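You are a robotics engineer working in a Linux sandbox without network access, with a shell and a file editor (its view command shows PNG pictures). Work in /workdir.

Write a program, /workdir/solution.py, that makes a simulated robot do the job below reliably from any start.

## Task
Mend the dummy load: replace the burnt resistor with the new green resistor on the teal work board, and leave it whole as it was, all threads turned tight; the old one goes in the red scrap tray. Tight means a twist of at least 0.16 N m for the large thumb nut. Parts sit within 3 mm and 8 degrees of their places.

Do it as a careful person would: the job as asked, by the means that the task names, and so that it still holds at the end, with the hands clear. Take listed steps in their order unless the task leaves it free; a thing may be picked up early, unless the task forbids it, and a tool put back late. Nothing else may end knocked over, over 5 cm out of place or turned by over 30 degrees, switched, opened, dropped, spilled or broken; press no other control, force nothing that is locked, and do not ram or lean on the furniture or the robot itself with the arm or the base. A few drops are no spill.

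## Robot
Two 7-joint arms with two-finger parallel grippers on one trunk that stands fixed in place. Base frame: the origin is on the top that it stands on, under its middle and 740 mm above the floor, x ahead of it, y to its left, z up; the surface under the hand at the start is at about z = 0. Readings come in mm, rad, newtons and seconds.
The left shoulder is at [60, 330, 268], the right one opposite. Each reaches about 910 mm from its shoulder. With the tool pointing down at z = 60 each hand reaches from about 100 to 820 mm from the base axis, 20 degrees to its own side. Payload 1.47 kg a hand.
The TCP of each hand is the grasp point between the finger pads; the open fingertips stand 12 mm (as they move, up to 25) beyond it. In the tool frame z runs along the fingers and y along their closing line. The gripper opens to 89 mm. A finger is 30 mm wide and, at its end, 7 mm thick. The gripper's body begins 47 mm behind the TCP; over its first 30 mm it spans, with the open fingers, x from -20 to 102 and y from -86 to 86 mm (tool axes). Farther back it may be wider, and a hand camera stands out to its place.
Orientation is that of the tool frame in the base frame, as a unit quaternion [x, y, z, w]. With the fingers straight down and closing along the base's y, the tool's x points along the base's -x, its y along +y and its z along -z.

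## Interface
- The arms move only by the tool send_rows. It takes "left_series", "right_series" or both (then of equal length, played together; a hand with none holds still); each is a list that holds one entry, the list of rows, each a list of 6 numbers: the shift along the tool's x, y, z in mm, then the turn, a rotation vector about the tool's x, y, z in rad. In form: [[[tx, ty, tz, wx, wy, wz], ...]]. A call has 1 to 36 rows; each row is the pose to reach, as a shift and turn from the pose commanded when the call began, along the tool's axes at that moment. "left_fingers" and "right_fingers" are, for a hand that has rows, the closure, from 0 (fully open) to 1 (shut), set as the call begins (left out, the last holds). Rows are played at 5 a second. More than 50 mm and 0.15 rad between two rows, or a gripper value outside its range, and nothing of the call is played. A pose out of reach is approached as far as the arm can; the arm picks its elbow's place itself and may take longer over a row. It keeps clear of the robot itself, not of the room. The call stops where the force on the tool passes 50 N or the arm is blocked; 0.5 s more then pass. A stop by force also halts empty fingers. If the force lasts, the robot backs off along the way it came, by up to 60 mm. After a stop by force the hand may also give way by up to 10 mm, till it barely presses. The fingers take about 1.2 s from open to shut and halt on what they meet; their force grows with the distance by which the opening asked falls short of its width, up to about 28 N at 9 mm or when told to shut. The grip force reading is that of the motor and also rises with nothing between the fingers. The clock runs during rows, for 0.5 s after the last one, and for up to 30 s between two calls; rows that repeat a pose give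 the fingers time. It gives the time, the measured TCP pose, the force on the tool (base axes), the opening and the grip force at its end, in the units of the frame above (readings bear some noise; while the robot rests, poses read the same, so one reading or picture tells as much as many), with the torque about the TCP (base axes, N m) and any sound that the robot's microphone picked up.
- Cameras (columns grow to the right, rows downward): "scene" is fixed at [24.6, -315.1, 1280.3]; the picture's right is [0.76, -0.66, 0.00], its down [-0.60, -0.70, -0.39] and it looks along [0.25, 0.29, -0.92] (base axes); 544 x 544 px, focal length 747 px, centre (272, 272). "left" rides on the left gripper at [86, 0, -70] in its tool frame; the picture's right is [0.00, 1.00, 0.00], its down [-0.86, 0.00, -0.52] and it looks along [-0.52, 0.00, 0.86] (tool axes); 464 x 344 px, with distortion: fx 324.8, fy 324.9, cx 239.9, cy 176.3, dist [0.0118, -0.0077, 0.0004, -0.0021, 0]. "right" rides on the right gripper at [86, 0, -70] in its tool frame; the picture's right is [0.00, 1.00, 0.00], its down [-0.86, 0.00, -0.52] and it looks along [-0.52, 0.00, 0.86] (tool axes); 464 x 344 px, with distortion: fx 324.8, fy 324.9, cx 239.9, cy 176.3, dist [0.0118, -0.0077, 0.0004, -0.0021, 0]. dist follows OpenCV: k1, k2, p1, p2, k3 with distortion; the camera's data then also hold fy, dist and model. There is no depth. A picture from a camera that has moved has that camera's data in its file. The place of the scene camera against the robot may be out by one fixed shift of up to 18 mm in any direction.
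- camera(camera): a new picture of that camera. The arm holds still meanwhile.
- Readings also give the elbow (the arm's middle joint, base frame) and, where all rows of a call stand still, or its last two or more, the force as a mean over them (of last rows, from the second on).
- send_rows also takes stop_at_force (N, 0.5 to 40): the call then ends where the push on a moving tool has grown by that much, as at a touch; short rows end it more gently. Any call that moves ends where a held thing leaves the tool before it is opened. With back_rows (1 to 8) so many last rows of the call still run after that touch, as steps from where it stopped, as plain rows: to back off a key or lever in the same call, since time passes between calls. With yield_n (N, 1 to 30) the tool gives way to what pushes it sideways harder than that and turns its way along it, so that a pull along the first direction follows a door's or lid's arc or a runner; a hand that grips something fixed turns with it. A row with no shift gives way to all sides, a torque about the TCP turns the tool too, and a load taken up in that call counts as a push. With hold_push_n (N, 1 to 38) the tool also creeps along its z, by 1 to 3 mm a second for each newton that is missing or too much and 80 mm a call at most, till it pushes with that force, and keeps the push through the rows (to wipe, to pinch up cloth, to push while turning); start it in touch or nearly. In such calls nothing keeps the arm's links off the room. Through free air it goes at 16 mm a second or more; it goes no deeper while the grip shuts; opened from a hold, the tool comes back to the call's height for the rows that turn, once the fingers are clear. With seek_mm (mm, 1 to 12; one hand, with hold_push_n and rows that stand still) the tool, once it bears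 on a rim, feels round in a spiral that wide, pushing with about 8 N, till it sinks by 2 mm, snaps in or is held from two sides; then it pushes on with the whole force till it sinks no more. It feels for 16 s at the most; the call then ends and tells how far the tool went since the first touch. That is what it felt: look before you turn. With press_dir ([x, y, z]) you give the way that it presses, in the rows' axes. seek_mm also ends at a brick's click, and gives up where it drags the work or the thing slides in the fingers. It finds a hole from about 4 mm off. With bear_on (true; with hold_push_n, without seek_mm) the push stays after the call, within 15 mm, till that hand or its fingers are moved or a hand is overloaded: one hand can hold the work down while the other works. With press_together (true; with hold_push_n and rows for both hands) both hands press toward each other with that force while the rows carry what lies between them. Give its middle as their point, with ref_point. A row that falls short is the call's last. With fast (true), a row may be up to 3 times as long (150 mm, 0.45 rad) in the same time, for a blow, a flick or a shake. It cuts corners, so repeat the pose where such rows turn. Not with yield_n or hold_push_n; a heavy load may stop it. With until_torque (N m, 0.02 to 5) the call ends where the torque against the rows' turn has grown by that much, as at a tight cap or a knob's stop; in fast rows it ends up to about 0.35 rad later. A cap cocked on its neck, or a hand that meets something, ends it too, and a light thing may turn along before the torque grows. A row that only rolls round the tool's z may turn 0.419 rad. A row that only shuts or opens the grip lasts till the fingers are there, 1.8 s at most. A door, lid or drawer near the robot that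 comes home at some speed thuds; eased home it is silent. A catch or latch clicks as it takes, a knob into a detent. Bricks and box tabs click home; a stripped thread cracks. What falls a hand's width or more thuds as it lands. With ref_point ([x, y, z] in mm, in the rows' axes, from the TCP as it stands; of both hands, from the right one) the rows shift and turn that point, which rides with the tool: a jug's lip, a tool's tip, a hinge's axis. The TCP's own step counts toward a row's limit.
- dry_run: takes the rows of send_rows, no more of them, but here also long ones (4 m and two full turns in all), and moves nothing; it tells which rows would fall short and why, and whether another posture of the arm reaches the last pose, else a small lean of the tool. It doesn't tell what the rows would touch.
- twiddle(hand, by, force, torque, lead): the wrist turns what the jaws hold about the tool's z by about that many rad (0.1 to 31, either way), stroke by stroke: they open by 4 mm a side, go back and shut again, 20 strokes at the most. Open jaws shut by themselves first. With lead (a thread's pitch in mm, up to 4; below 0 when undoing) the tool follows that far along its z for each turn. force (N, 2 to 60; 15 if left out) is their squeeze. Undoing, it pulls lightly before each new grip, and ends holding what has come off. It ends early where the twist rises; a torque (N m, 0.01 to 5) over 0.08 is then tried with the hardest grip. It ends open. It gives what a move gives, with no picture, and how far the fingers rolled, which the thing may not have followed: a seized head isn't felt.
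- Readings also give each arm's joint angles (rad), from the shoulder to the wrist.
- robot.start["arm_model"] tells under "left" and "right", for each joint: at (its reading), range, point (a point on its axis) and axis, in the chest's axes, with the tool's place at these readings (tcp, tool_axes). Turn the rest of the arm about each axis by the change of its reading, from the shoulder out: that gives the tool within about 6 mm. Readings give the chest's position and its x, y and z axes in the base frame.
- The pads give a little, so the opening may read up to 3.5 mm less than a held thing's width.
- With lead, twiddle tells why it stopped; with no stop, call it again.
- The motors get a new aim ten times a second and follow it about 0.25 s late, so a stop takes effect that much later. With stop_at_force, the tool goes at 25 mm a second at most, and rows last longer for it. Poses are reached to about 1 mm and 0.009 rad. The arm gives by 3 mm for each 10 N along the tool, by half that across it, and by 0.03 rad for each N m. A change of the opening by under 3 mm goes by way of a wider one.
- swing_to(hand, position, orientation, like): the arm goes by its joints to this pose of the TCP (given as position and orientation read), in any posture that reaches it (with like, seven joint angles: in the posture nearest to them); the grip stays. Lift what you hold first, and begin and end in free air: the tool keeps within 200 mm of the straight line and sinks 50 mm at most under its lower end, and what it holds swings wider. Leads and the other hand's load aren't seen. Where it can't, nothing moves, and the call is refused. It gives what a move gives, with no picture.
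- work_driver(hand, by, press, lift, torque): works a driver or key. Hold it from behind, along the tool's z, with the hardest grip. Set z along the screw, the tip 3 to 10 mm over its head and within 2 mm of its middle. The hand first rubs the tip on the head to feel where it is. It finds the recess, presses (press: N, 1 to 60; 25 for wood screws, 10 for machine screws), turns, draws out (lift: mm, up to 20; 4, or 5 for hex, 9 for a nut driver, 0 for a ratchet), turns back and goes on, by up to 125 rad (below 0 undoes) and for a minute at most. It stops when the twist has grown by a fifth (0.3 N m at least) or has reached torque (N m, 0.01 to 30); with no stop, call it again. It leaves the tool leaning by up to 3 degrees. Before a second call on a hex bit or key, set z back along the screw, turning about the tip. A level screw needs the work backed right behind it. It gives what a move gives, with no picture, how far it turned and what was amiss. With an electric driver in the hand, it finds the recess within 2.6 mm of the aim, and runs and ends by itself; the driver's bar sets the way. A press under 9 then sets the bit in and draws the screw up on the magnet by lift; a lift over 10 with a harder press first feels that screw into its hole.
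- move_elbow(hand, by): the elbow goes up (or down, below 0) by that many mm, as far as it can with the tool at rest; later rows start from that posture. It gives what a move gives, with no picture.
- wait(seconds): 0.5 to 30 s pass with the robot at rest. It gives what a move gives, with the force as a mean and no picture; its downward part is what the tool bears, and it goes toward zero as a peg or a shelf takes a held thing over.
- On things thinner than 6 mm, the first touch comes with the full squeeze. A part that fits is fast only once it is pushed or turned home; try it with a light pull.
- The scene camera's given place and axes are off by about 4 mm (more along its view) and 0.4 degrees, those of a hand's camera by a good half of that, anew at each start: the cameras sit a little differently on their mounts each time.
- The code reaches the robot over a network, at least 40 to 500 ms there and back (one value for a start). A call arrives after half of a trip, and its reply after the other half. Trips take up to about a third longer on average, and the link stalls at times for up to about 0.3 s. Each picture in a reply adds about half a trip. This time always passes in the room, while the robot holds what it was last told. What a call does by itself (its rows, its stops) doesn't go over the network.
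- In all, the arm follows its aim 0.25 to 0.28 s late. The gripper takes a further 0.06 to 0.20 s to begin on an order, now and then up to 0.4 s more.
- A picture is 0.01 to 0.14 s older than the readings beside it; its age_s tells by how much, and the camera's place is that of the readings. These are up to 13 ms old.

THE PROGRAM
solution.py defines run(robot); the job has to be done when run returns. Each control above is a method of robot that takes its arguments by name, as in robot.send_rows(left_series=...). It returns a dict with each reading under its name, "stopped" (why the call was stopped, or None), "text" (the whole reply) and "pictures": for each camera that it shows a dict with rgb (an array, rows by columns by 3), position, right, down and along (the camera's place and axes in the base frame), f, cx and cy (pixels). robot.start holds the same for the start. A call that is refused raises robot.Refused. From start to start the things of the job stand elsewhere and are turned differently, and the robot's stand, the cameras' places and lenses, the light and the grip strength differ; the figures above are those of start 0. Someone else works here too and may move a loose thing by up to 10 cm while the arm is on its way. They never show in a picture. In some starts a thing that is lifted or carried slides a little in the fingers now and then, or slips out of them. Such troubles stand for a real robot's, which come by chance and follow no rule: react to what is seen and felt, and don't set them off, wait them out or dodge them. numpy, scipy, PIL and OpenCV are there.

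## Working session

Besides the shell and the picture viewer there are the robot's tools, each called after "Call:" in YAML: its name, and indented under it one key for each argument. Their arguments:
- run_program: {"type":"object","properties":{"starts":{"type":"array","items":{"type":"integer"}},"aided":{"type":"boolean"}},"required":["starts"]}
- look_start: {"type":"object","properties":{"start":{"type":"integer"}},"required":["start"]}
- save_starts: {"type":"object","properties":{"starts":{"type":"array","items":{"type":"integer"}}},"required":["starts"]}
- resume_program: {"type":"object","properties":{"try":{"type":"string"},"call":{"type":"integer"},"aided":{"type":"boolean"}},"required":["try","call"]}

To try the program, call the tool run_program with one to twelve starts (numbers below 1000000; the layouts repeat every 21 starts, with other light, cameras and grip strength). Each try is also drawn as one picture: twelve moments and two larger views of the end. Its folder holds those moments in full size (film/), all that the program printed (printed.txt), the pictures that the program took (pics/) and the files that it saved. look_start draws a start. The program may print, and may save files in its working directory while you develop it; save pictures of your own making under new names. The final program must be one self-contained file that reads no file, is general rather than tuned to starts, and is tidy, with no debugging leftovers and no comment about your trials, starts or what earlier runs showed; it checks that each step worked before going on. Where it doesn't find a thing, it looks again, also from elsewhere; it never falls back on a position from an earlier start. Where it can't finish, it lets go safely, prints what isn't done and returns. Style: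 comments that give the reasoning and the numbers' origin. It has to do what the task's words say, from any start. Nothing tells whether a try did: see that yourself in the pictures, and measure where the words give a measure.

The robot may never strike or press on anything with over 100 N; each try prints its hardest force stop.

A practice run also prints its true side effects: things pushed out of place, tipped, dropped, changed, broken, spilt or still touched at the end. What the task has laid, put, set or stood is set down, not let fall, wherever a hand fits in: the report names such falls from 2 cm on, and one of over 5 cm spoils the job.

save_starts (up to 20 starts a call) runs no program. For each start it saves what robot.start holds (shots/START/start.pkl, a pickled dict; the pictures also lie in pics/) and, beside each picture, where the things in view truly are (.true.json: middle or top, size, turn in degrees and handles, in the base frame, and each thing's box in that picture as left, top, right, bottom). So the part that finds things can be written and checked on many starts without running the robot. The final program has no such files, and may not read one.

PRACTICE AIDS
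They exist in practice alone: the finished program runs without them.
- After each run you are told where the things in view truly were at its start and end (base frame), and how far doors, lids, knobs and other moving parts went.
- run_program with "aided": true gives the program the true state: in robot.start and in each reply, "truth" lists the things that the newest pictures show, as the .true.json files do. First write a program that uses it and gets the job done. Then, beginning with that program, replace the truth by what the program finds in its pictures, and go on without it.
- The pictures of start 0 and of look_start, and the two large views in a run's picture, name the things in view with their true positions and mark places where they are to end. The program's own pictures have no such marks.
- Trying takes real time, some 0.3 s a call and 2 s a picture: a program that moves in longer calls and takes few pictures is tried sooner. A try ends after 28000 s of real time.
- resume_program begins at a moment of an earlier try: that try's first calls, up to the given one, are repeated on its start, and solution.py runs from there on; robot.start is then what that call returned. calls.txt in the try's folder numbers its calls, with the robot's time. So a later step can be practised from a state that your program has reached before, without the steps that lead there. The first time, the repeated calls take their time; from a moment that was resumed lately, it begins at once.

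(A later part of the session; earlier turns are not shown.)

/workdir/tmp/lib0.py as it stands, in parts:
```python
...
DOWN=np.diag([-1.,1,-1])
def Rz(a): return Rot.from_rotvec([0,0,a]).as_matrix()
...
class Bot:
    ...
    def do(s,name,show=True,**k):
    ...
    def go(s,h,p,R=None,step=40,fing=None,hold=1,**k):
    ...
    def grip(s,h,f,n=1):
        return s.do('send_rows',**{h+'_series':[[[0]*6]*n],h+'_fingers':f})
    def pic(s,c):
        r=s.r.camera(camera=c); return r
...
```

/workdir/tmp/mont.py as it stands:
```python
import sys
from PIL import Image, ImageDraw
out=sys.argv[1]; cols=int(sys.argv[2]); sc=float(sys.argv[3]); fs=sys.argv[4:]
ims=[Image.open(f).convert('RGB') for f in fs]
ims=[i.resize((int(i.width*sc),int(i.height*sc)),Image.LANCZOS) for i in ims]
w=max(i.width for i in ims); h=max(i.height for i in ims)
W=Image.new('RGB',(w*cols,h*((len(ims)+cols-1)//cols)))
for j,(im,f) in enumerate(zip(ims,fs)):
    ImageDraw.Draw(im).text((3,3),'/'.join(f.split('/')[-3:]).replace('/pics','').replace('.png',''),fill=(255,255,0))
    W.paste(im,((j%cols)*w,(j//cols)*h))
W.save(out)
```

View /workdir/tmp/m.png

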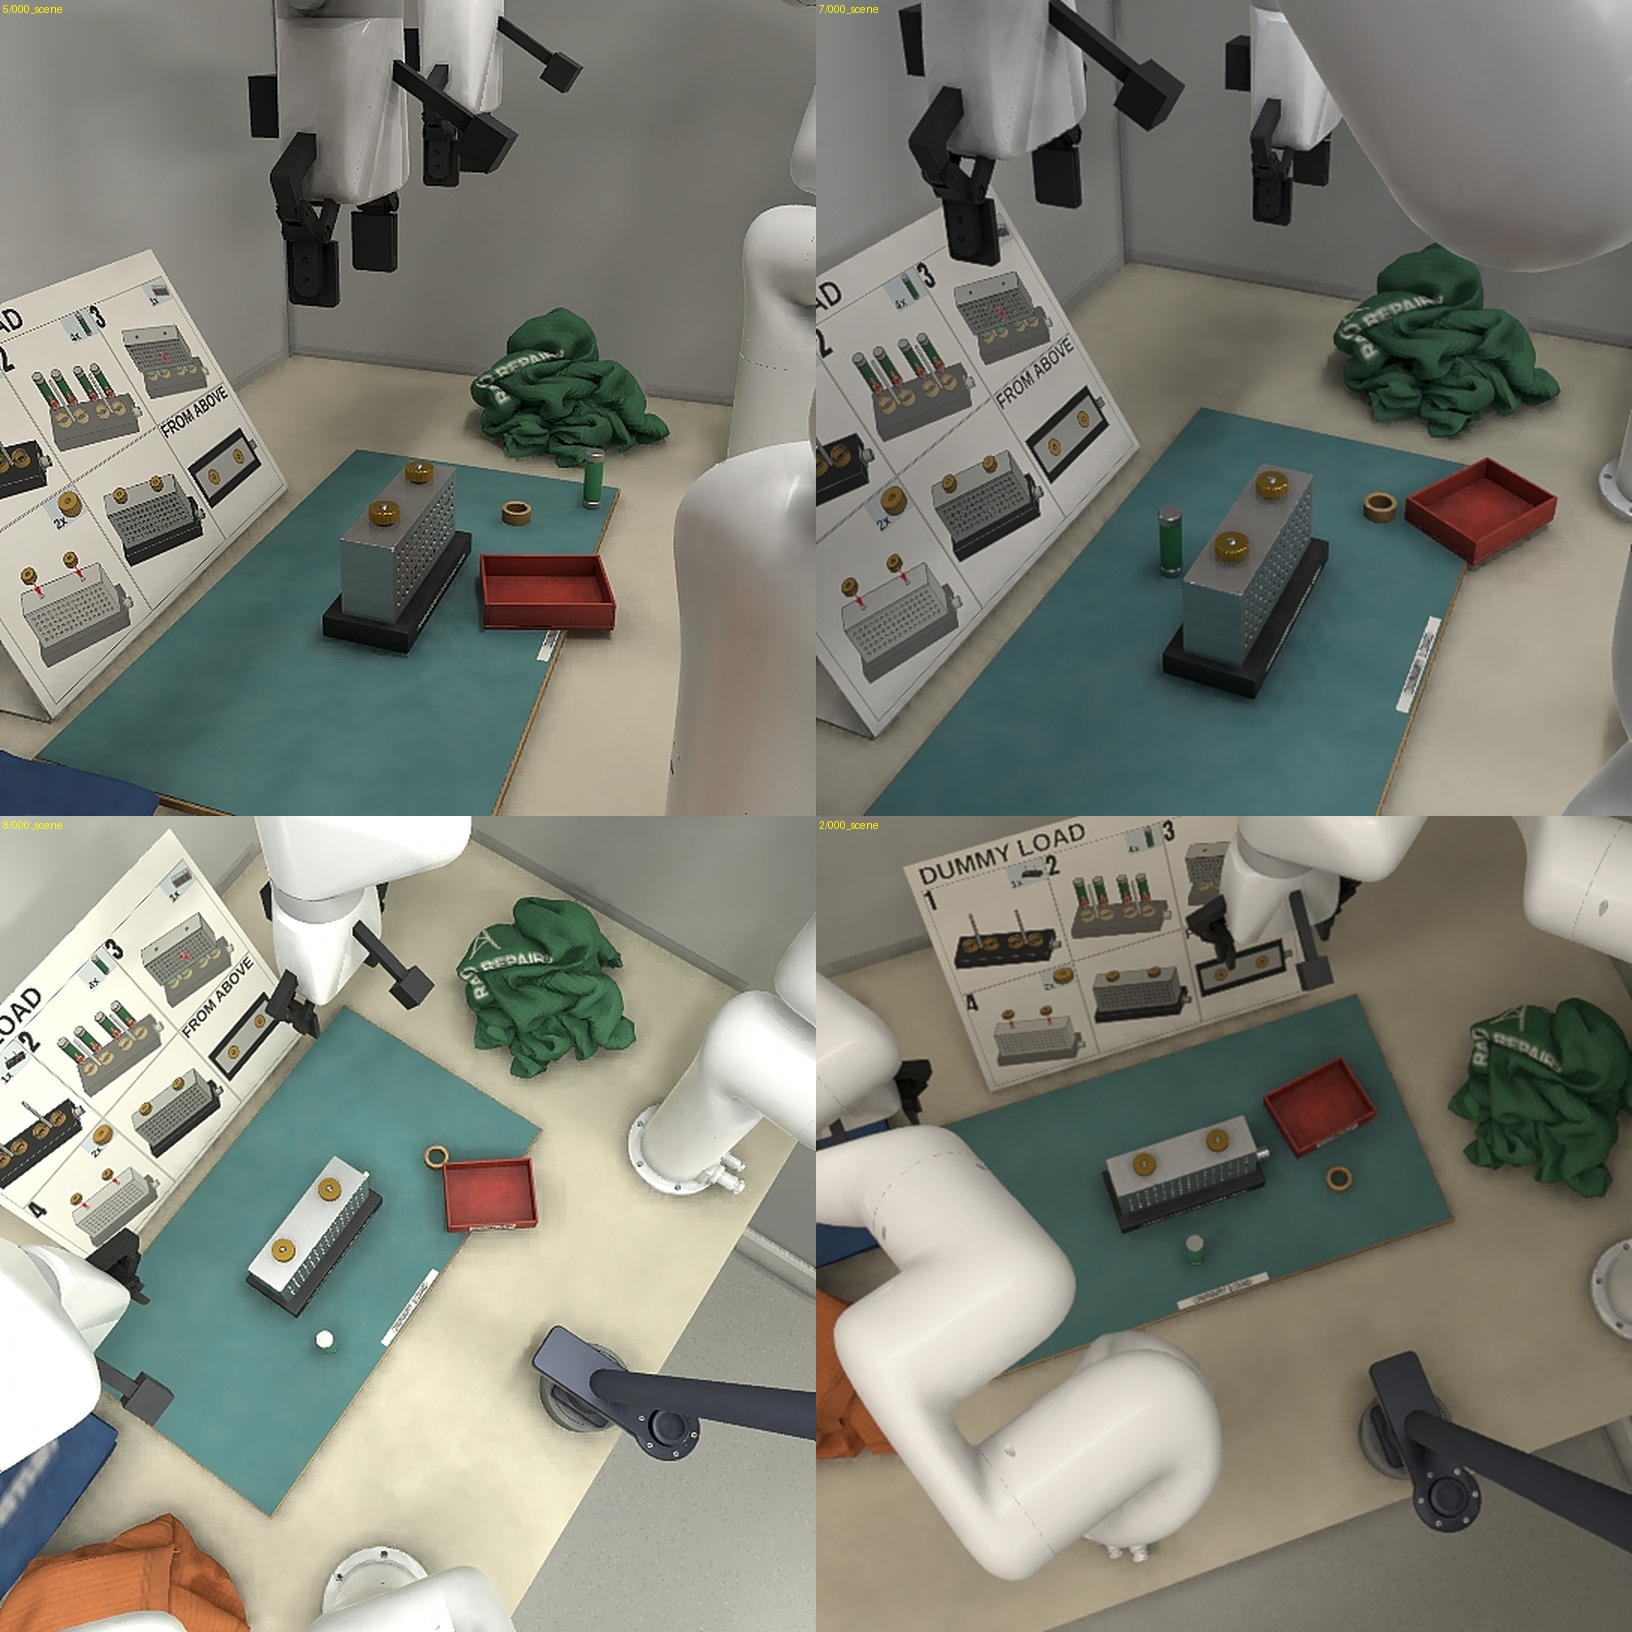

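```bash
cd /workdir; cat > tmp/fk.py <<'E'
import pickle, json, numpy as np
from scipy.spatial.transform import Rotation as Rot
np.set_printoptions(precision=2,suppress=True,linewidth=160)
def fk(m,q):
    R=np.eye(3); t=np.zeros(3); pts=[];axs=[]
    for a,p,q0,qi in zip(m['axis'],m['point'],m['at'],q):
        a=np.array(a);p=np.array(p)
        pts.append(R@p+t+[0,0,268]); axs.append(R@a)
        Ri=Rot.from_rotvec(a/np.linalg.norm(a)*(qi-q0)).as_matrix()
        t=R@(p-Ri@p)+t; R=R@Ri
    return R@np.array(m['tcp'])+t+[0,0,268], R@np.array(m['tool_axes']).T, pts, axs
if __name__=='__main__':
    for s in range(20):
        d=pickle.load(open(f'shots/{s}/start.pkl','rb'))
        ly=[t for t in json.load(open(f'shots/{s}/pics/000_scene.true.json'))['things'] if t['name']=='vented cover'][0]['centre'][1]
        m=d['arm_model']['right']
        p,R,pts,axs=fk(m,m['at'])
        print(s,'wall',ly-631,np.array(m['at']),pts[3],(pts[3]-axs[3]*85)[1]-55, np.array(d['left_joint angles']))
    m=pickle.load(open(f'shots/0/start.pkl','rb'))['arm_model']['right']
    p,R,pts,axs=fk(m,[0.709, -0.606, -0.178, 2.351, -0.105, 1.393, -2.564]); print(p,pts[3],axs[3],(pts[3]-axs[3]*85)[1]-55)
    for q in ([0,0,0,1.2,0,1.2,-2.5],[0.5,0.1,-0.4,1.0,0,1.0,-2.5],[0.8,0.15,-0.7,0.9,0,1.2,-2.5]):
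        p,R,pts,axs=fk(m,q); print(q,p,R[:,2],R[:,0],pts[3],pts[5],(pts[3]-axs[3]*85)[1]-55)
E
python3 tmp/fk.py
```

```text
0 wall -545.0 [ 0.84 -0.35 -0.21  2.13 -0.07  1.36 -2.48] [  32.2 -377.2  560.6] -499.95349999999996 [ 1.06 -0.56 -0.4   2.09 -0.21  1.58 -2.43]
1 wall -595.0 [ 1.4  -0.54 -0.86  2.2  -0.41  1.34 -2.42] [  79.  -455.1  537.5] -573.8245000000001 [ 0.89 -0.34 -0.23  1.99 -0.08  1.48 -2.47]
2 wall -495.0 [ 0.5   0.15  0.21  1.57 -0.03  1.43 -2.43] [ 137.5 -275.5  550.2] -395.3125 [-0.68 -0.34  0.36  2.21  0.12  1.25  2.77]
3 wall -495.0 [ 0.46  0.15  0.25  1.72 -0.04  1.28 -2.43] [ 138.6 -277.   550.2] -396.821 [-0.99 -0.53  0.63  2.11  0.3   1.48  2.68]
4 wall -595.0 [ 1.44 -0.4  -0.87  2.08 -0.31  1.34 -2.45] [  89.2 -418.1  550.9] -539.23 [ 0.65 -0.4  -0.27  2.15 -0.11  1.38 -2.72]
5 wall -595.0 [ 1.02 -0.39 -0.35  1.99 -0.13  1.51 -2.44] [  41.3 -394.2  558.1] -513.9105 [ 0.92 -0.56 -0.32  2.2  -0.17  1.48 -2.48]
6 wall -595.0 [ 1.07 -0.61 -0.42  2.18 -0.24  1.53 -2.42] [  16.1 -453.6  535.2] -570.9645 [ 0.7  -0.18 -0.22  2.07 -0.04  1.25 -2.64]
7 wall -645.0 [ 1.38 -0.62 -0.82  2.19 -0.44  1.42 -2.41] [  70.3 -475.   527.8] -590.843 [ 0.42  0.04  0.1   1.56 -0.    1.54 -2.62]
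8 wall -595.0 [ 1.46 -0.31 -0.89  2.09 -0.25  1.26 -2.48] [  93.9 -392.   557.2] -515.7055 [ 0.61 -0.5  -0.29  2.21 -0.14  1.41 -2.76]
9 wall -595.0 [ 1.05 -0.54 -0.41  2.22 -0.21  1.42 -2.42] [  24.6 -434.6  544.5] -553.7325000000001 [ 1.06 -0.44 -0.39  2.01 -0.16  1.54 -2.43]
10 wall -595.0 [ 1.03 -0.45 -0.38  2.1  -0.16  1.47 -2.43] [  33.3 -412.4  552.8] -531.983 [ 0.64 -0.42 -0.27  2.13 -0.11  1.42 -2.73]
11 wall -595.0 [ 1.05 -0.41 -0.38  2.07 -0.15  1.45 -2.42] [  41.4 -401.9  556.3] -521.1769999999999 [ 1.06 -0.56 -0.4   2.07 -0.21  1.59 -2.43]
12 wall -495.0 [ 0.77 -0.24 -0.1   1.87 -0.02  1.51 -2.47] [  51.  -346.4  565.1] -467.8785 [ 1.13 -0.89 -0.61  2.2  -0.46  1.72 -2.5 ]
13 wall -545.0 [ 0.98 -0.34 -0.31  2.05 -0.1   1.42 -2.44] [  45.7 -380.1  561.1] -500.44800000000004 [ 1.44 -0.79 -0.78  2.12 -0.53  1.63 -2.35]
14 wall -495.0 [ 0.91 -0.28 -0.23  1.88 -0.06  1.53 -2.45] [  51.1 -361.6  563.9] -482.18600000000004 [ 1.11 -0.74 -0.44  2.19 -0.29  1.64 -2.39]
15 wall -595.0 [ 0.98 -0.34 -0.31  2.03 -0.1   1.43 -2.44] [  45.5 -379.7  561.2] -500.05649999999997 [ 1.44 -0.78 -0.79  2.12 -0.52  1.62 -2.35]
16 wall -495.0 [ 0.65 -0.15  0.06  1.9   0.01  1.39 -2.44] [  65.  -322.2  565.6] -441.73199999999997 [ 0.86 -0.63 -0.51  2.32 -0.3   1.4  -2.65]
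17 wall -595.0 [ 1.09 -0.44 -0.43  2.17 -0.18  1.38 -2.41] [  41.2 -413.7  553.1] -532.535 [ 1.07 -0.52 -0.42  2.14 -0.2   1.49 -2.42]
18 wall -495.0 [ 0.81 -0.26 -0.14  1.96 -0.04  1.44 -2.46] [  48.4 -352.8  564.6] -474.185 [ 1.41 -1.   -0.95  2.23 -0.76  1.62 -2.44]
19 wall -595.0 [ 1.01 -0.34 -0.34  2.14 -0.12  1.32 -2.43] [  47.6 -383.1  560.7] -503.414 [ 1.44 -0.76 -0.81  2.15 -0.52  1.57 -2.35]
[ 332.46 -191.38  305.53] [ -28.38 -418.11  538.26] [-0.53  0.84  0.1 ] -544.6595145014699
[0, 0, 0, 1.2, 0, 1.2, -2.5] [ 626.39 -329.97  626.72] [ 0.68  0.   -0.74] [-0.59  0.6  -0.54] [ 112.48 -330.03  561.02] [ 403.65 -330.03  757.4 ] -470.033479135902
[0.5, 0.1, -0.4, 1.0, 0, 1.0, -2.5] [ 654.51 -251.38  724.15] [ 0.86  0.07 -0.5 ] [-0.46  0.53 -0.72] [ 137.68 -310.87  554.73] [ 403.73 -274.84  781.14] -450.3645929857218
[0.8, 0.15, -0.7, 0.9, 0, 1.2, -2.5] [ 631.1  -226.43  710.07] [ 0.8   0.03 -0.6 ] [-0.53  0.48 -0.7 ] [ 142.41 -293.68  551.73] [ 388.6  -243.72  797.16] -432.8139112985735
```

```bash
cd /workdir; cat > tmp/park.py <<'E'
import sys; sys.path.insert(0,'tmp')
from fk import *
for q in ([0.7,0.05,-0.6,1.0,0,1.6,-2.5],[0.7,0.0,-0.6,0.9,0,1.9,-2.5],[0.8,0.1,-0.75,0.9,0,1.7,-2.5]):
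  print(q)
  for s in range(20):
    d=pickle.load(open(f'shots/{s}/start.pkl','rb'))
    m=d['arm_model']['right']
    out=[]
    for a in np.linspace(0,1,11):
        p,R,pts,axs=fk(m,np.array(m['at'])*(1-a)+a*np.array(q))
        out.append([(pts[3]-axs[3]*85)[1]-55,*p])
    out=np.array(out)
    if s in (0,2,7,14):print(s,out[0,0],out[:,0].min(),out[-1],out[:,1].max(),out[:,3].min(),R[:,2],R[:,0])
E
python3 tmp/park.py
cat >> tmp/lib0.py <<'E'
def fk(m,q,chest):
    R=np.eye(3); t=np.zeros(3)
    for a,p,q0,qi in zip(m['axis'],m['point'],m['at'],q):
        a=np.array(a);p=np.array(p)
        Ri=Rot.from_rotvec(a/np.linalg.norm(a)*(qi-q0)).as_matrix()
        t=R@(p-Ri@p)+t; R=R@Ri
    return R@np.array(m['tcp'])+t+chest, R@np.array(m['tool_axes']).T
def park(b):
    q=[0.8,0.1,-0.75,0.9,0,1.7,-2.5]
    p,R=fk(b.r.start['arm_model']['right'],q,np.array(b.r.start['chest position']))
    b.do('swing_to',hand='right',position=p.tolist(),orientation=Rot.from_matrix(R).as_quat().tolist(),like=q)
def show(r,*names):
    for t in r.get('truth',[]):
        if any(n in t['name'] for n in names): print('    T',{k:v for k,v in t.items() if k not in('size',)})
E
cat tmp/lib0.py > solution.py; cat >> solution.py <<'E'
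def run(robot):
    b=Bot(robot)
    park(b)
    R=Rz(np.pi/2)@DOWN
    b.go('left',[364,129,230],R)
    r=b.pic('left')
    b.go('left',[364,129,160],R,fing=0.5); 
    b.go('left',[364,129,129.5],R,stop_at_force=8,hold=2)
    r=b.pic('left'); show(r,'nut')
    r=b.grip('left',1.0); show(r,'nut')
    r=b.pic('left')
    for i in range(6):
        r=b.do('twiddle',hand='left',by=-12.56,force=30,lead=-1.0); show(r,'nut')
        r=b.pic('left'); show(r,'nut')
    b.pic('scene')
E
```

```text
[0.7, 0.05, -0.6, 1.0, 0, 1.6, -2.5]
0 -499.95349999999996 -499.95349999999996 [-454.91  562.5  -269.3   618.29] 562.4985875751735 317.3 [ 0.48  0.02 -0.88] [-0.76  0.51 -0.4 ]
2 -395.3125 -454.93276225018684 [-454.93  562.41 -269.33  618.29] 568.8324445342237 331.1 [ 0.48  0.02 -0.88] [-0.76  0.51 -0.4 ]
7 -590.843 -590.843 [-454.85  562.57 -269.18  618.23] 562.5735251264896 299.9 [ 0.48  0.02 -0.88] [-0.76  0.51 -0.4 ]
14 -482.18600000000004 -482.18600000000004 [-454.92  562.52 -269.26  618.31] 562.5176503518079 380.2 [ 0.48  0.02 -0.88] [-0.76  0.51 -0.4 ]
[0.7, 0.0, -0.6, 0.9, 0, 1.9, -2.5]
0 -499.95349999999996 -499.95349999999996 [-464.35  484.74 -287.34  627.58] 492.5561236204814 317.3 [ 0.33  0.03 -0.94] [-0.81  0.52 -0.27]
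2 -395.3125 -464.370752708731 [-464.37  484.65 -287.38  627.57] 521.0101924418229 331.1 [ 0.33  0.03 -0.94] [-0.81  0.52 -0.27]
7 -590.843 -590.843 [-464.29  484.82 -287.23  627.51] 485.2329109938636 299.9 [ 0.33  0.03 -0.94] [-0.81  0.52 -0.27]
14 -482.18600000000004 -482.18600000000004 [-464.36  484.76 -287.3   627.6 ] 487.6244432301687 380.2 [ 0.33  0.03 -0.94] [-0.81  0.52 -0.27]
[0.8, 0.1, -0.75, 0.9, 0, 1.7, -2.5]
0 -499.95349999999996 -499.95349999999996 [-446.22  550.6  -279.68  626.42] 550.9926187760565 317.3 [ 0.45 -0.04 -0.89] [-0.74  0.53 -0.4 ]
2 -395.3125 -446.25215182009515 [-446.25  550.51 -279.73  626.42] 564.6726387552201 331.1 [ 0.45 -0.04 -0.89] [-0.74  0.53 -0.4 ]
7 -590.843 -590.843 [-446.17  550.68 -279.58  626.35] 550.682206801308 299.9 [ 0.45 -0.04 -0.89] [-0.74  0.53 -0.4 ]
14 -482.18600000000004 -482.18600000000004 [-446.23  550.63 -279.65  626.44] 550.6273614224475 380.2 [ 0.45 -0.04 -0.89] [-0.74  0.53 -0.4 ]
```

Call:
run_program:
  starts: [0]
  aided: true

```text
start 0: the program ran to its end; ended at 324 s after 21 calls; force stops 0; side effects: none; picture: runs/003_start0/film.png
truly, at the start (base frame, mm): green resistor middle [233.0, -31.0, 41.0], turned -142.0 degrees; vented cover middle [364.0, 86.0, 68.0], turned -90.0 degrees; large thumb nut middle [364.0, 129.0, 110.0], turned -90.0 degrees; large thumb nut middle [364.0, 43.0, 110.0], turned -90.0 degrees; red scrap tray top [439.0, -119.0, 13.0], turned 90.0 degrees; red scrap tray middle [439.0, -119.0, 22.0], turned -90.0 degrees; dummy load base middle [364.0, 78.0, 64.0], turned -90.0 degrees; teal work board middle [374.0, 86.0, 12.0], turned -90.0 degrees; green t-shirt middle [328.0, -368.0, 42.0], its own corners (two of the hem, then the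 upper outer ends) [[292.0, -247.0, 2.0], [195.0, -401.0, 11.0], [265.0, -426.0, 11.0], [342.0, -315.0, 1.0]], the middle of its top edge [277.0, -473.0, 8.0], 12% lying open; dummy load leaflet middle [661.0, 74.0, 133.0], turned -87.0 degrees
truly, at the end (base frame, mm): green resistor middle [233.0, -31.0, 41.0], turned -142.0 degrees; vented cover middle [363.0, 86.0, 68.0], turned -89.0 degrees; large thumb nut middle [363.0, 129.0, 116.0], turned -69.0 degrees; large thumb nut middle [364.0, 43.0, 110.0], turned -89.0 degrees; red scrap tray top [439.0, -119.0, 13.0], turned 90.0 degrees; dummy load base middle [364.0, 78.0, 64.0], turned -89.0 degrees; teal work board middle [374.0, 86.0, 12.0], turned -90.0 degrees; red scrap tray middle [439.0, -119.0, 22.0], turned -90.0 degrees; dummy load leaflet middle [661.0, 74.0, 133.0], turned -87.0 degrees; orange t-shirt middle [278.0, 548.0, 51.0], its own corners (two of the hem, then the upper outer ends) [[279.0, 634.0, 1.0], [250.0, 596.0, 2.0], [187.0, 470.0, 1.0], [208.0, 614.0, 1.0]], the middle of its top edge [241.0, 494.0, 77.0], 11% lying open
 stopped: it has come off its thread and is still held
    T {'name': 'large thumb nut', 'centre': [363.0, 129.0, 121.0], 'yaw': 175.0, 'tilt': 1, 'foot_top_z': [113.0, 128.0]}
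    T {'name': 'large thumb nut', 'centre': [364.0, 43.0, 110.0], 'yaw': -89.0, 'tilt': 0, 'foot_top_z': [103.0, 117.0]}
    T {'name': 'large thumb nut', 'centre': [363.0, 129.0, 121.0], 'yaw': 175.0, 'tilt': 1, 'foot_top_z': [113.0, 128.0]}
    T {'name': 'large thumb nut', 'centre': [364.0, 43.0, 110.0], 'yaw': -89.0, 'tilt': 0, 'foot_top_z': [103.0, 117.0]}
>> twiddle {'hand': 'left', 'by': -12.56, 'force': 30, 'lead': -1.0} [] time_s: 265.0 | left_position: [363.3, 128.5, 147.6] | left_orientation: [0.123, 0.992, 0.01, -0.004] | left_wrist_force: [-0.3, -0.6, -0.1] | left_wrist_torque: [0.01, 0.02, -0.03] | left_width: 25.9 | left_gripper_force: 27.6 | left_joint angles: [-0.627, -0.585, 1.164, 2.489, 0.616, 1.021, 2.997] | fingers rolled: -2.094 | strokes: 2 | stopped: it has come off its thread and is still held
    T {'name': 'large thumb nut', 'centre': [364.0, 129.0, 127.0], 'yaw': -65.0, 'tilt': 2, 'foot_top_z': [120.0, 135.0]}
    T {'name': 'large thumb nut', 'centre': [364.0, 43.0, 110.0], 'yaw': -89.0, 'tilt': 0, 'foot_top_z': [103.0, 117.0]}
    T {'name': 'large thumb nut', 'centre': [364.0, 129.0, 127.0], 'yaw': -65.0, 'tilt': 2, 'foot_top_z': [120.0, 135.0]}
    T {'name': 'large thumb nut', 'centre': [364.0, 43.0, 110.0], 'yaw': -89.0, 'tilt': 0, 'foot_top_z': [103.0, 117.0]}
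>> twiddle {'hand': 'left', 'by': -12.56, 'force': 30, 'lead': -1.0} [] time_s: 324.3 | left_position: [363.6, 128.9, 143.7] | left_orientation: [0.994, -0.112, -0.001, -0.011] | left_wrist_force: [-0.4, -0.2, -0.2] | left_mean force: [0.28, 0.07, -0.28] | left_wrist_torque: [-0.01, -0.02, 0.01] | left_width: 39.4 | left_gripper_force: 0.1 | left_joint angles: [0.058, -0.258, 0.531, 2.532, 0.15, 0.852, 0.248] | fingers rolled: -3.613 | strokes: 5 | stopped: it turns too hard, or the strokes slip, at about 0.48 N m
    T {'name': 'large thumb nut', 'centre': [363.0, 129.0, 116.0], 'yaw': -69.0, 'tilt': 0, 'foot_top_z': [109.0, 123.0]}
    T {'name': 'large thumb nut', 'centre': [364.0, 43.0, 110.0], 'yaw': -89.0, 'tilt': 0, 'foot_top_z': [103.0, 117.0]}
    T {'name': 'large thumb nut', 'centre': [363.0, 129.0, 116.0], 'yaw': -69.0, 'tilt': 0, 'foot_top_z': [109.0, 123.0]}
    T {'name': 'large thumb nut', 'centre': [364.0, 43.0, 110.0], 'yaw': -89.0, 'tilt': 0, 'foot_top_z': [103.0, 117.0]}
```

```bash
cd /workdir; cat runs/003_start0/printed.txt | sed 's/left_//g' | cut -c1-700; P=runs/003_start0/pics; ls $P; python3 tmp/mont.py tmp/m.png 3 1.1 $(ls $P/*_left.png | tail -n +2)
```

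```text
>> swing_to {'hand': 'right', 'position': [550.5986159365859, -279.7838501039723, 626.2221406111316], 'orientation': [0.2746571343684918, 0.9325875931761534, 0.04770000835473336, 0.22927832169081347], 'like': [0.8, 0.1, -0.75, 0.9, 0, 1.7, -2.5]} [] time_s: 2.1 | right_position: [550.4, -279.8, 626.3] | right_orientation: [0.273, 0.933, 0.049, 0.229] | right_wrist_force: [0.4, -0.3, -0.4] | right_wrist_torque: [0.02, 0.03, 0.01] | right_width: 88.8 | right_gripper_force: 0.0 | right_joint angles: [0.565, 0.082, -0.469, 0.904, -0.045, 1.698, -2.482]
>> send_rows {} [] time_s: 5.5 | position: [363.9, 129.0, 229.1] | orientation: [0.708, -0.707, 0.001, 0.001] | wrist_force: [-0.3, 0.3, -0.2] | wrist_torque: [-0.02, 0.01, -0.02] | width: 88.9 | gripper_force: 0.1 | joint angles: [0.756, -0.36, -0.157, 2.393, -0.059, 1.103, -0.934] | left joints allow a turn about the tool's z of: [2.269, -4.189]
>> send_rows {'fingers': 0.5} [] time_s: 6.7 | position: [364.1, 130.4, 160.8] | orientation: [-0.706, 0.708, 0.003, -0.001] | wrist_force: [-0.1, -0.4, 0.1] | wrist_torque: [0.01, -0.03, -0.03] | width: 43.7 | gripper_force: 0.0 | joint angles: [0.749, -0.265, -0.166, 2.517, -0.054, 0.894, -0.948] | left joints allow a turn about the tool's z of: [2.793, -4.189]
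>> send_rows {'stop_at_force': 8} [] time_s: 8.9 | position: [364.3, 129.3, 129.8] | orientation: [-0.707, 0.708, -0.001, 0.003] | wrist_force: [-0.4, 0.5, 0.9] | mean force: [-0.03, -0.1, 0.07] | wrist_torque: [0.02, -0.02, 0.05] | width: 43.7 | gripper_force: 0.1 | joint angles: [0.747, -0.206, -0.162, 2.566, -0.056, 0.777, -0.942] | left joints allow a turn about the tool's z of: [2.793, -4.189]
    T {'name': 'large thumb nut', 'centre': [364.0, 129.0, 110.0], 'yaw': -90.0, 'tilt': 0, 'foot_top_z': [103.0, 117.0]}
    T {'name': 'large thumb nut', 'centre': [364.0, 43.0, 110.0], 'yaw': -90.0, 'tilt': 0, 'foot_top_z': [103.0, 117.0]}
>> send_rows {'fingers': 1.0} [] time_s: 10.4 | position: [363.9, 129.2, 129.8] | orientation: [-0.707, 0.708, -0.001, 0.003] | wrist_force: [-2.1, 0.1, 0.4] | mean force: [-1.08, 0.24, 0.09] | wrist_torque: [-0.01, 0.03, -0.02] | width: 26.0 | gripper_force: 28.6 | joint angles: [0.749, -0.208, -0.162, 2.566, -0.056, 0.778, -0.942] | left joints allow a turn about the tool's z of: [2.793, -4.189]
    T {'name': 'large thumb nut', 'centre': [364.0, 129.0, 110.0], 'yaw': -90.0, 'tilt': 0, 'foot_top_z': [103.0, 117.0]}
    T {'name': 'large thumb nut', 'centre': [364.0, 43.0, 110.0], 'yaw': -90.0, 'tilt': 0, 'foot_top_z': [103.0, 117.0]}
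>> twiddle {'hand': 'left', 'by': -12.56, 'force': 30, 'lead': -1.0} [] time_s: 63.0 | position: [364.0, 129.1, 131.6] | orientation: [0.708, 0.706, 0.005, 0.002] | wrist_force: [0.1, -0.2, 0.2] | mean force: [-0.07, -0.13, 0.03] | wrist_torque: [-0.01, -0.01, 0.01] | width: 38.8 | gripper_force: 0.1 | joint angles: [0.208, -0.227, 0.382, 2.566, 0.105, 0.784, 2.077] | fingers rolled: -12.566 | strokes: 5
    T {'name': 'large thumb nut', 'centre': [364.0, 129.0, 112.0], 'yaw': -91.0, 'tilt': 0, 'foot_top_z': [105.0, 119.0]}
    T {'name': 'large thumb nut', 'centre': [364.0, 43.0, 110.0], 'yaw': -90.0, 'tilt': 0, 'foot_top_z': [103.0, 117.0]}
    T {'name': 'large thumb nut', 'centre': [364.0, 129.0, 112.0], 'yaw': -91.0, 'tilt': 0, 'foot_top_z': [105.0, 119.0]}
    T {'name': 'large thumb nut', 'centre': [364.0, 43.0, 110.0], 'yaw': -90.0, 'tilt': 0, 'foot_top_z': [103.0, 117.0]}
>> twiddle {'hand': 'left', 'by': -12.56, 'force': 30, 'lead': -1.0} [] time_s: 123.9 | position: [363.9, 128.9, 133.4] | orientation: [0.708, 0.707, 0.004, -0.004] | wrist_force: [0.1, 0.0, -0.4] | mean force: [0.14, -0.09, -0.13] | wrist_torque: [0.02, 0.02, 0.03] | width: 38.8 | gripper_force: 0.1 | joint angles: [0.112, -0.23, 0.476, 2.552, 0.133, 0.806, 2.054] | fingers rolled: -12.566 | strokes: 5
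    T {'name': 'large thumb nut', 'centre': [364.0, 129.0, 114.0], 'yaw': -92.0, 'tilt': 0, 'foot_top_z': [107.0, 121.0]}
    T {'name': 'large thumb nut', 'centre': [364.0, 43.0, 110.0], 'yaw': -90.0, 'tilt': 0, 'foot_top_z': [103.0, 117.0]}
    T {'name': 'large thumb nut', 'centre': [364.0, 129.0, 114.0], 'yaw': -92.0, 'tilt': 0, 'foot_top_z': [107.0, 121.0]}
    T {'name': 'large thumb nut', 'centre': [364.0, 43.0, 110.0], 'yaw': -90.0, 'tilt': 0, 'foot_top_z': [103.0, 117.0]}
>> twiddle {'hand': 'left', 'by': -12.56, 'force': 30, 'lead': -1.0} [] time_s: 186.2 | position: [364.2, 128.8, 134.6] | orientation: [0.71, 0.705, 0.001, -0.009] | wrist_force: [-0.4, 0.4, 0.4] | mean force: [0.06, 0.11, 0.14] | wrist_torque: [0.02, 0.01, 0.01] | width: 38.8 | gripper_force: 0.1 | joint angles: [0.099, -0.225, 0.485, 2.539, 0.136, 0.824, 2.046] | fingers rolled: -12.566 | strokes: 5
    T {'name': 'large thumb nut', 'centre': [364.0, 129.0, 116.0], 'yaw': -93.0, 'tilt': 0, 'foot_top_z': [109.0, 123.0]}
    T {'name': 'large thumb nut', 'centre': [364.0, 43.0, 110.0], 'yaw': -90.0, 'tilt': 0, 'foot_top_z': [103.0, 117.0]}
    T {'name': 'large thumb nut', 'centre': [364.0, 129.0, 116.0], 'yaw': -93.0, 'tilt': 0, 'foot_top_z': [109.0, 123.0]}
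    T {'name': 'large thumb nut', 'centre': [364.0, 43.0, 110.0], 'yaw': -90.0, 'tilt': 0, 'foot_top_z': [103.0, 117.0]}
>> twiddle {'hand': 'left', 'by': -12.56, 'force': 30, 'lead': -1.0} [] time_s: 256.9 | position: [363.8, 128.4, 141.3] | orientation: [0.92, 0.391, 0.001, -0.01] | wrist_force: [-0.1, -0.7, -0.1] | wrist_torque: [0.05, -0.01, -0.01] | width: 25.9 | gripper_force: 28.5 | joint angles: [0.185, -0.234, 0.403, 2.532, 0.106, 0.843, 1.311] | fingers rolled: -9.669 | strokes: 7 | stopped: it has come off its thread and is still held
    T {'name': 'large thumb nut', 'centre': [363.0, 129.0, 121.0], 'yaw': 175.0, 'tilt': 1, 'foot_top_z': [113.0, 128.0]}
    T {'name': 'large thumb nut', 'centre': [364.0, 43.0, 110.0], 'yaw': -89.0, 'tilt': 0, 'foot_top_z': [103.0, 117.0]}
    T {'name': 'large thumb nut', 'centre': [363.0, 129.0, 121.0], 'yaw': 175.0, 'tilt': 1, 'foot_top_z': [113.0, 128.0]}
    T {'name': 'large thumb nut', 'centre': [364.0, 43.0, 110.0], 'yaw': -89.0, 'tilt': 0, 'foot_top_z': [103.0, 117.0]}
>> twiddle {'hand': 'left', 'by': -12.56, 'force': 30, 'lead': -1.0} [] time_s: 265.0 | position: [363.3, 128.5, 147.6] | orientation: [0.123, 0.992, 0.01, -0.004] | wrist_force: [-0.3, -0.6, -0.1] | wrist_torque: [0.01, 0.02, -0.03] | width: 25.9 | gripper_force: 27.6 | joint angles: [-0.627, -0.585, 1.164, 2.489, 0.616, 1.021, 2.997] | fingers rolled: -2.094 | strokes: 2 | stopped: it has come off its thread and is still held
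    T {'name': 'large thumb nut', 'centre': [364.0, 129.0, 127.0], 'yaw': -65.0, 'tilt': 2, 'foot_top_z': [120.0, 135.0]}
    T {'name': 'large thumb nut', 'centre': [364.0, 43.0, 110.0], 'yaw': -89.0, 'tilt': 0, 'foot_top_z': [103.0, 117.0]}
    T {'name': 'large thumb nut', 'centre': [364.0, 129.0, 127.0], 'yaw': -65.0, 'tilt': 2, 'foot_top_z': [120.0, 135.0]}
    T {'name': 'large thumb nut', 'centre': [364.0, 43.0, 110.0], 'yaw': -89.0, 'tilt': 0, 'foot_top_z': [103.0, 117.0]}
>> twiddle {'hand': 'left', 'by': -12.56, 'force': 30, 'lead': -1.0} [] time_s: 324.3 | position: [363.6, 128.9, 143.7] | orientation: [0.994, -0.112, -0.001, -0.011] | wrist_force: [-0.4, -0.2, -0.2] | mean force: [0.28, 0.07, -0.28] | wrist_torque: [-0.01, -0.02, 0.01] | width: 39.4 | gripper_force: 0.1 | joint angles: [0.058, -0.258, 0.531, 2.532, 0.15, 0.852, 0.248] | fingers rolled: -3.613 | strokes: 5 | stopped: it turns too hard, or the strokes slip, at about 0.48 N m
    T {'name': 'large thumb nut', 'centre': [363.0, 129.0, 116.0], 'yaw': -69.0, 'tilt': 0, 'foot_top_z': [109.0, 123.0]}
    T {'name': 'large thumb nut', 'centre': [364.0, 43.0, 110.0], 'yaw': -89.0, 'tilt': 0, 'foot_top_z': [103.0, 117.0]}
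    T {'name': 'large thumb nut', 'centre': [363.0, 129.0, 116.0], 'yaw': -69.0, 'tilt': 0, 'foot_top_z': [109.0, 123.0]}
    T {'name': 'large thumb nut', 'centre': [364.0, 43.0, 110.0], 'yaw': -89.0, 'tilt': 0, 'foot_top_z': [103.0, 117.0]}
000_left.json
000_left.png
000_right.json
000_right.png
000_scene.json
000_scene.png
004_left.json
004_left.png
007_left.json
007_left.png
009_left.json
009_left.png
012_left.json
012_left.png
015_left.json
015_left.png
018_left.json
018_left.png
021_left.json
021_left.png
023_left.json
023_left.png
026_left.json
026_left.png
027_scene.json
027_scene.png
```

View /workdir/tmp/m.png

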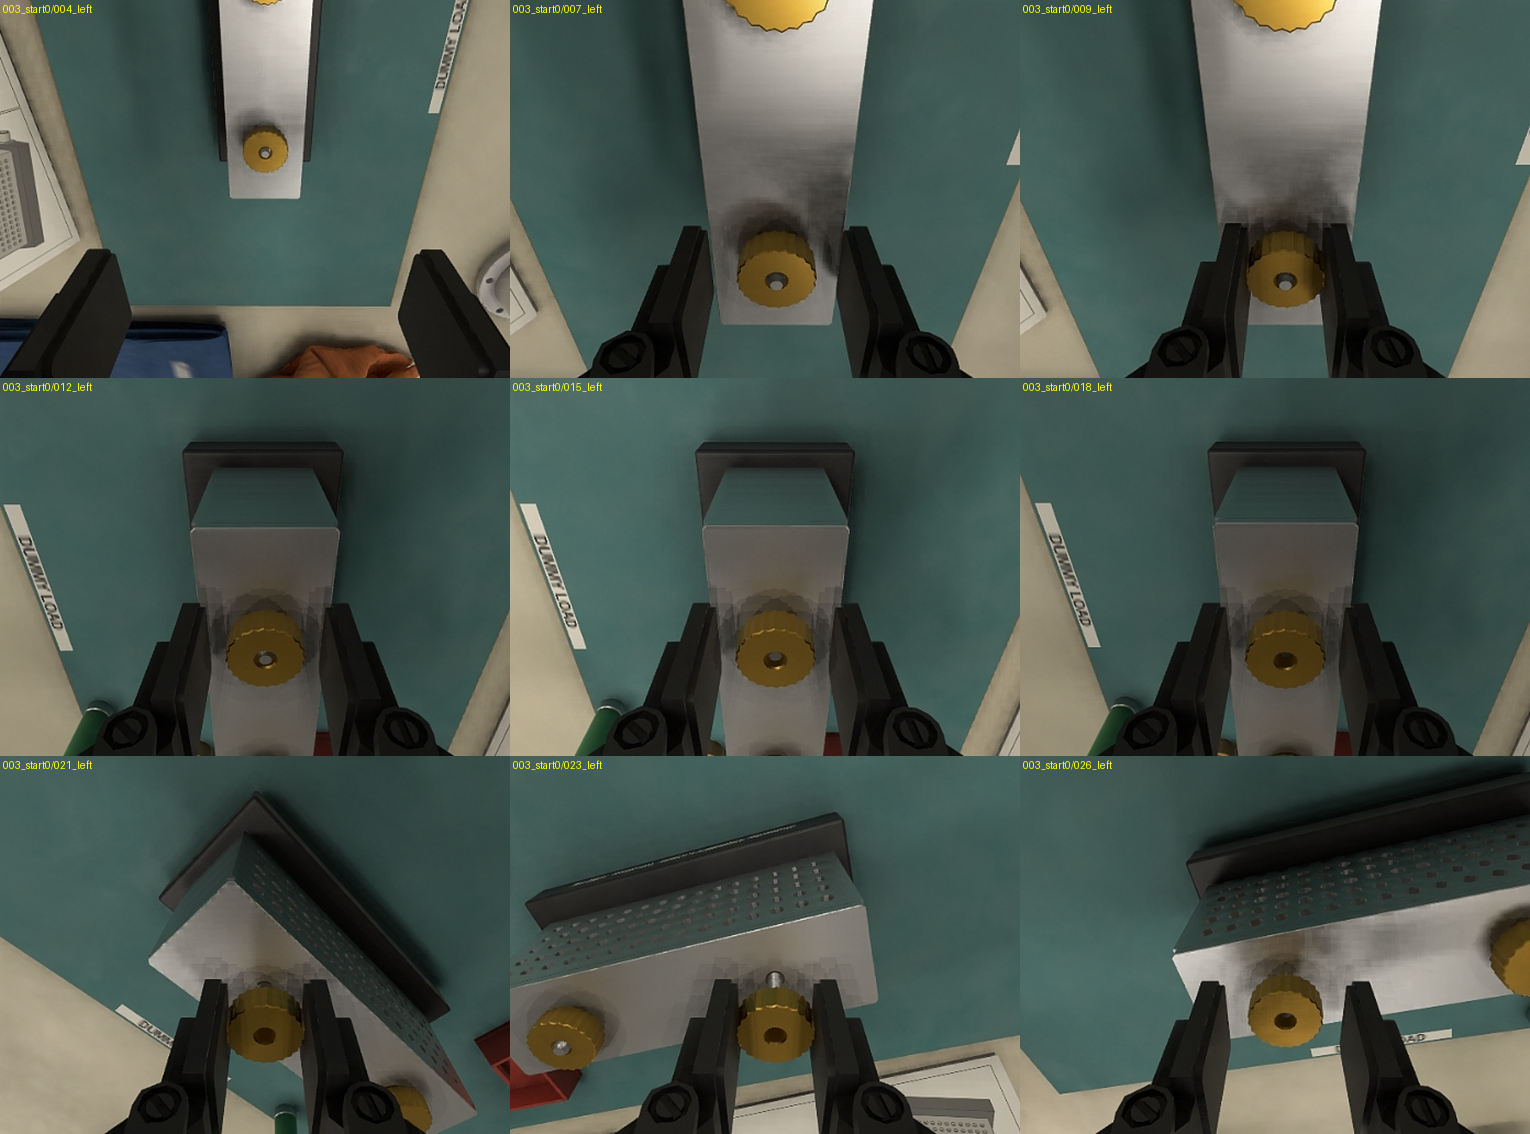

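```bash
cd /workdir; cat > tmp/lib1.py <<'E'
import numpy as np, cv2, pickle, time
from scipy.spatial.transform import Rotation as Rot
np.set_printoptions(precision=2,suppress=True,linewidth=200)
DOWN=np.diag([-1.,1,-1])
def Rz(a): return Rot.from_rotvec([0,0,a]).as_matrix()
def Ry(a): return Rot.from_rotvec([0,a,0]).as_matrix()
def Rx(a): return Rot.from_rotvec([a,0,0]).as_matrix()
T0=time.time()
class Bot:
    def __init__(s,robot):
        s.r=robot; s.last=robot.start; s.sync()
    def sync(s): s.cp,s.cR=s.pose()
    def pose(s,h='left'):
        return np.array(s.last[h+'_position']),Rot.from_quat(s.last[h+'_orientation']).as_matrix()
    def do(s,name,**k):
        r=getattr(s.r,name)(**k)
        if 'left_position' in r: s.last=r
        if name=='send_rows' and not r['stopped']:
            row=np.array(k['left_series'][0][-1]); s.cp=s.cp+s.cR@row[:3]; s.cR=s.cR@Rot.from_rotvec(row[3:]).as_matrix()
        elif name!='wait' and k.get('hand')!='right': s.sync()
        p,R=s.pose()
        txt=[l.replace('left_','') for l in r['text'].split('\n') if not l.startswith('right') and not l.startswith('chest') and 'elbow' not in l and 'allow' not in l and 'orientation' not in l]
        print('>> %.0f'%(time.time()-T0),name,{a:b for a,b in k.items() if 'series' not in a},'err',p-s.cp,Rot.from_matrix(R@s.cR.T).as_rotvec()*1000,'yaw %.1f'%np.degrees(np.arctan2(-R[1,0],-R[0,0])),' | '.join(txt))
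        return r
    def go(s,p,R=None,step=40,fing=None,hold=1,**k):
        p0,R0=s.cp,s.cR
        if R is None: R=R0
        d=R0.T@(np.array(p,float)-p0); w=Rot.from_matrix(R0.T@R).as_rotvec()
        n=int(max(1,np.ceil(np.linalg.norm(d)/step),np.ceil(np.linalg.norm(w)/0.13)))
        rows=[list(map(float,np.r_[d,w]*(i+1)/n)) for i in range(n)]
        rows+= [rows[-1]]*hold
        k['left_series']=[rows]
        if fing is not None: k['left_fingers']=fing
        return s.do('send_rows',**k)
    def roll(s,a,dz=0,rate=0.4,fing=None,hold=0,**k):
        n=int(np.ceil(abs(a)/rate))
        rows=[[0,0,dz*(i+1)/n,0,0,a*(i+1)/n] for i in range(n)]; rows+=[rows[-1]]*hold
        if fing is not None: k['left_fingers']=fing
        return s.do('send_rows',left_series=[rows],**k)
    def grip(s,f,n=1):
        return s.do('send_rows',left_series=[[[0]*6]*n],left_fingers=f)
    def pic(s,c='left'):
        return s.r.camera(camera=c)
def things(r,name): return [t for t in r['truth'] if t['name']==name and 'centre' in t]
def fk(m,q,chest):
    R=np.eye(3); t=np.zeros(3)
    for a,p,q0,qi in zip(m['axis'],m['point'],m['at'],q):
        a=np.array(a);p=np.array(p)
        Ri=Rot.from_rotvec(a/np.linalg.norm(a)*(qi-q0)).as_matrix()
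        t=R@(p-Ri@p)+t; R=R@Ri
    return R@np.array(m['tcp'])+t+chest, R@np.array(m['tool_axes']).T
def park(b):
    q=[0.8,0.1,-0.75,0.9,0,1.7,-2.5]
    p,R=fk(b.r.start['arm_model']['right'],q,np.array(b.r.start['chest position']))
    b.do('swing_to',hand='right',position=p.tolist(),orientation=Rot.from_matrix(R).as_quat().tolist(),like=q)
def show(r,*names):
    for t in r.get('truth',[]):
        if any(n in t['name'] for n in names): print('    T',{k:v for k,v in t.items() if k not in('size',)})
def yaw(d): return Rz(np.radians(d))@DOWN
E
cat tmp/lib1.py > solution.py; cat >> solution.py <<'E'
def run(robot):
    b=Bot(robot)
    park(b)
    for y,spot in ((129,[330,290]),(43,[420,290])):
        b.go([364,y,230],yaw(10))
        b.do('wait',seconds=0.5); b.do('wait',seconds=1)
        b.go([364,y,160],fing=0.55); 
        b.do('wait',seconds=0.5)
        b.go([364,y,129.5],stop_at_force=8,hold=2)
        b.do('wait',seconds=0.5)
        r=b.grip(1.0); show(r,'nut')
        for i in range(6):
            r=b.roll(-0.05,hold=1); show(r,'nut','base')
        b.grip(0.55); b.roll(0.3)
        for i in range(10):
            b.grip(1.0)
            r=b.roll(-4.7,dz=-0.75); show(r,'nut','base')
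            if i==9: break
            b.grip(0.6)
            b.roll(4.7)
        r=b.go(b.cp+[0,0,25],stop_at_force=5); show(r,'nut','base')
        b.pic()
        b.roll(3.2)
        b.go([*spot,170],yaw(90))
        b.go([*spot,60])
        r=b.go([*spot,20],stop_at_force=3); show(r,'nut')
        b.grip(0.55)
        b.go([*spot,100]); r=b.pic(); show(r,'nut','base')
        b.go([*spot,230])
    b.go([364,86,230],yaw(90),fing=0.1); b.pic()
    b.go([364,86,105],stop_at_force=8); b.pic()
    b.grip(1.0); b.pic()
    r=b.go([364,86,125],step=5); show(r,'cover','base','resistor')
    b.do('wait',seconds=1)
    r=b.go([364,86,220],step=10); b.pic();show(r,'cover','base','resistor')
    b.do('wait',seconds=1)
    b.go([250,270,220]); b.go([250,270,95]); r=b.go([250,270,70],stop_at_force=5); show(r,'cover')
    b.grip(0.1); b.go([250,270,200]); b.pic()
    b.go([364,86,220],yaw(0),fing=0); r=b.pic(); show(r,'resistor','base')
    b.go([364,86,170],yaw(0)); b.pic()
    b.go([400,86,200],Ry(0.54)@yaw(0)); b.pic()
    b.go([340,86,150],Ry(-0.3)@yaw(0)); b.pic()
    b.go([364,86,200],yaw(90)); b.pic()
    b.pic('scene')
E
```

```text
(no output)
```

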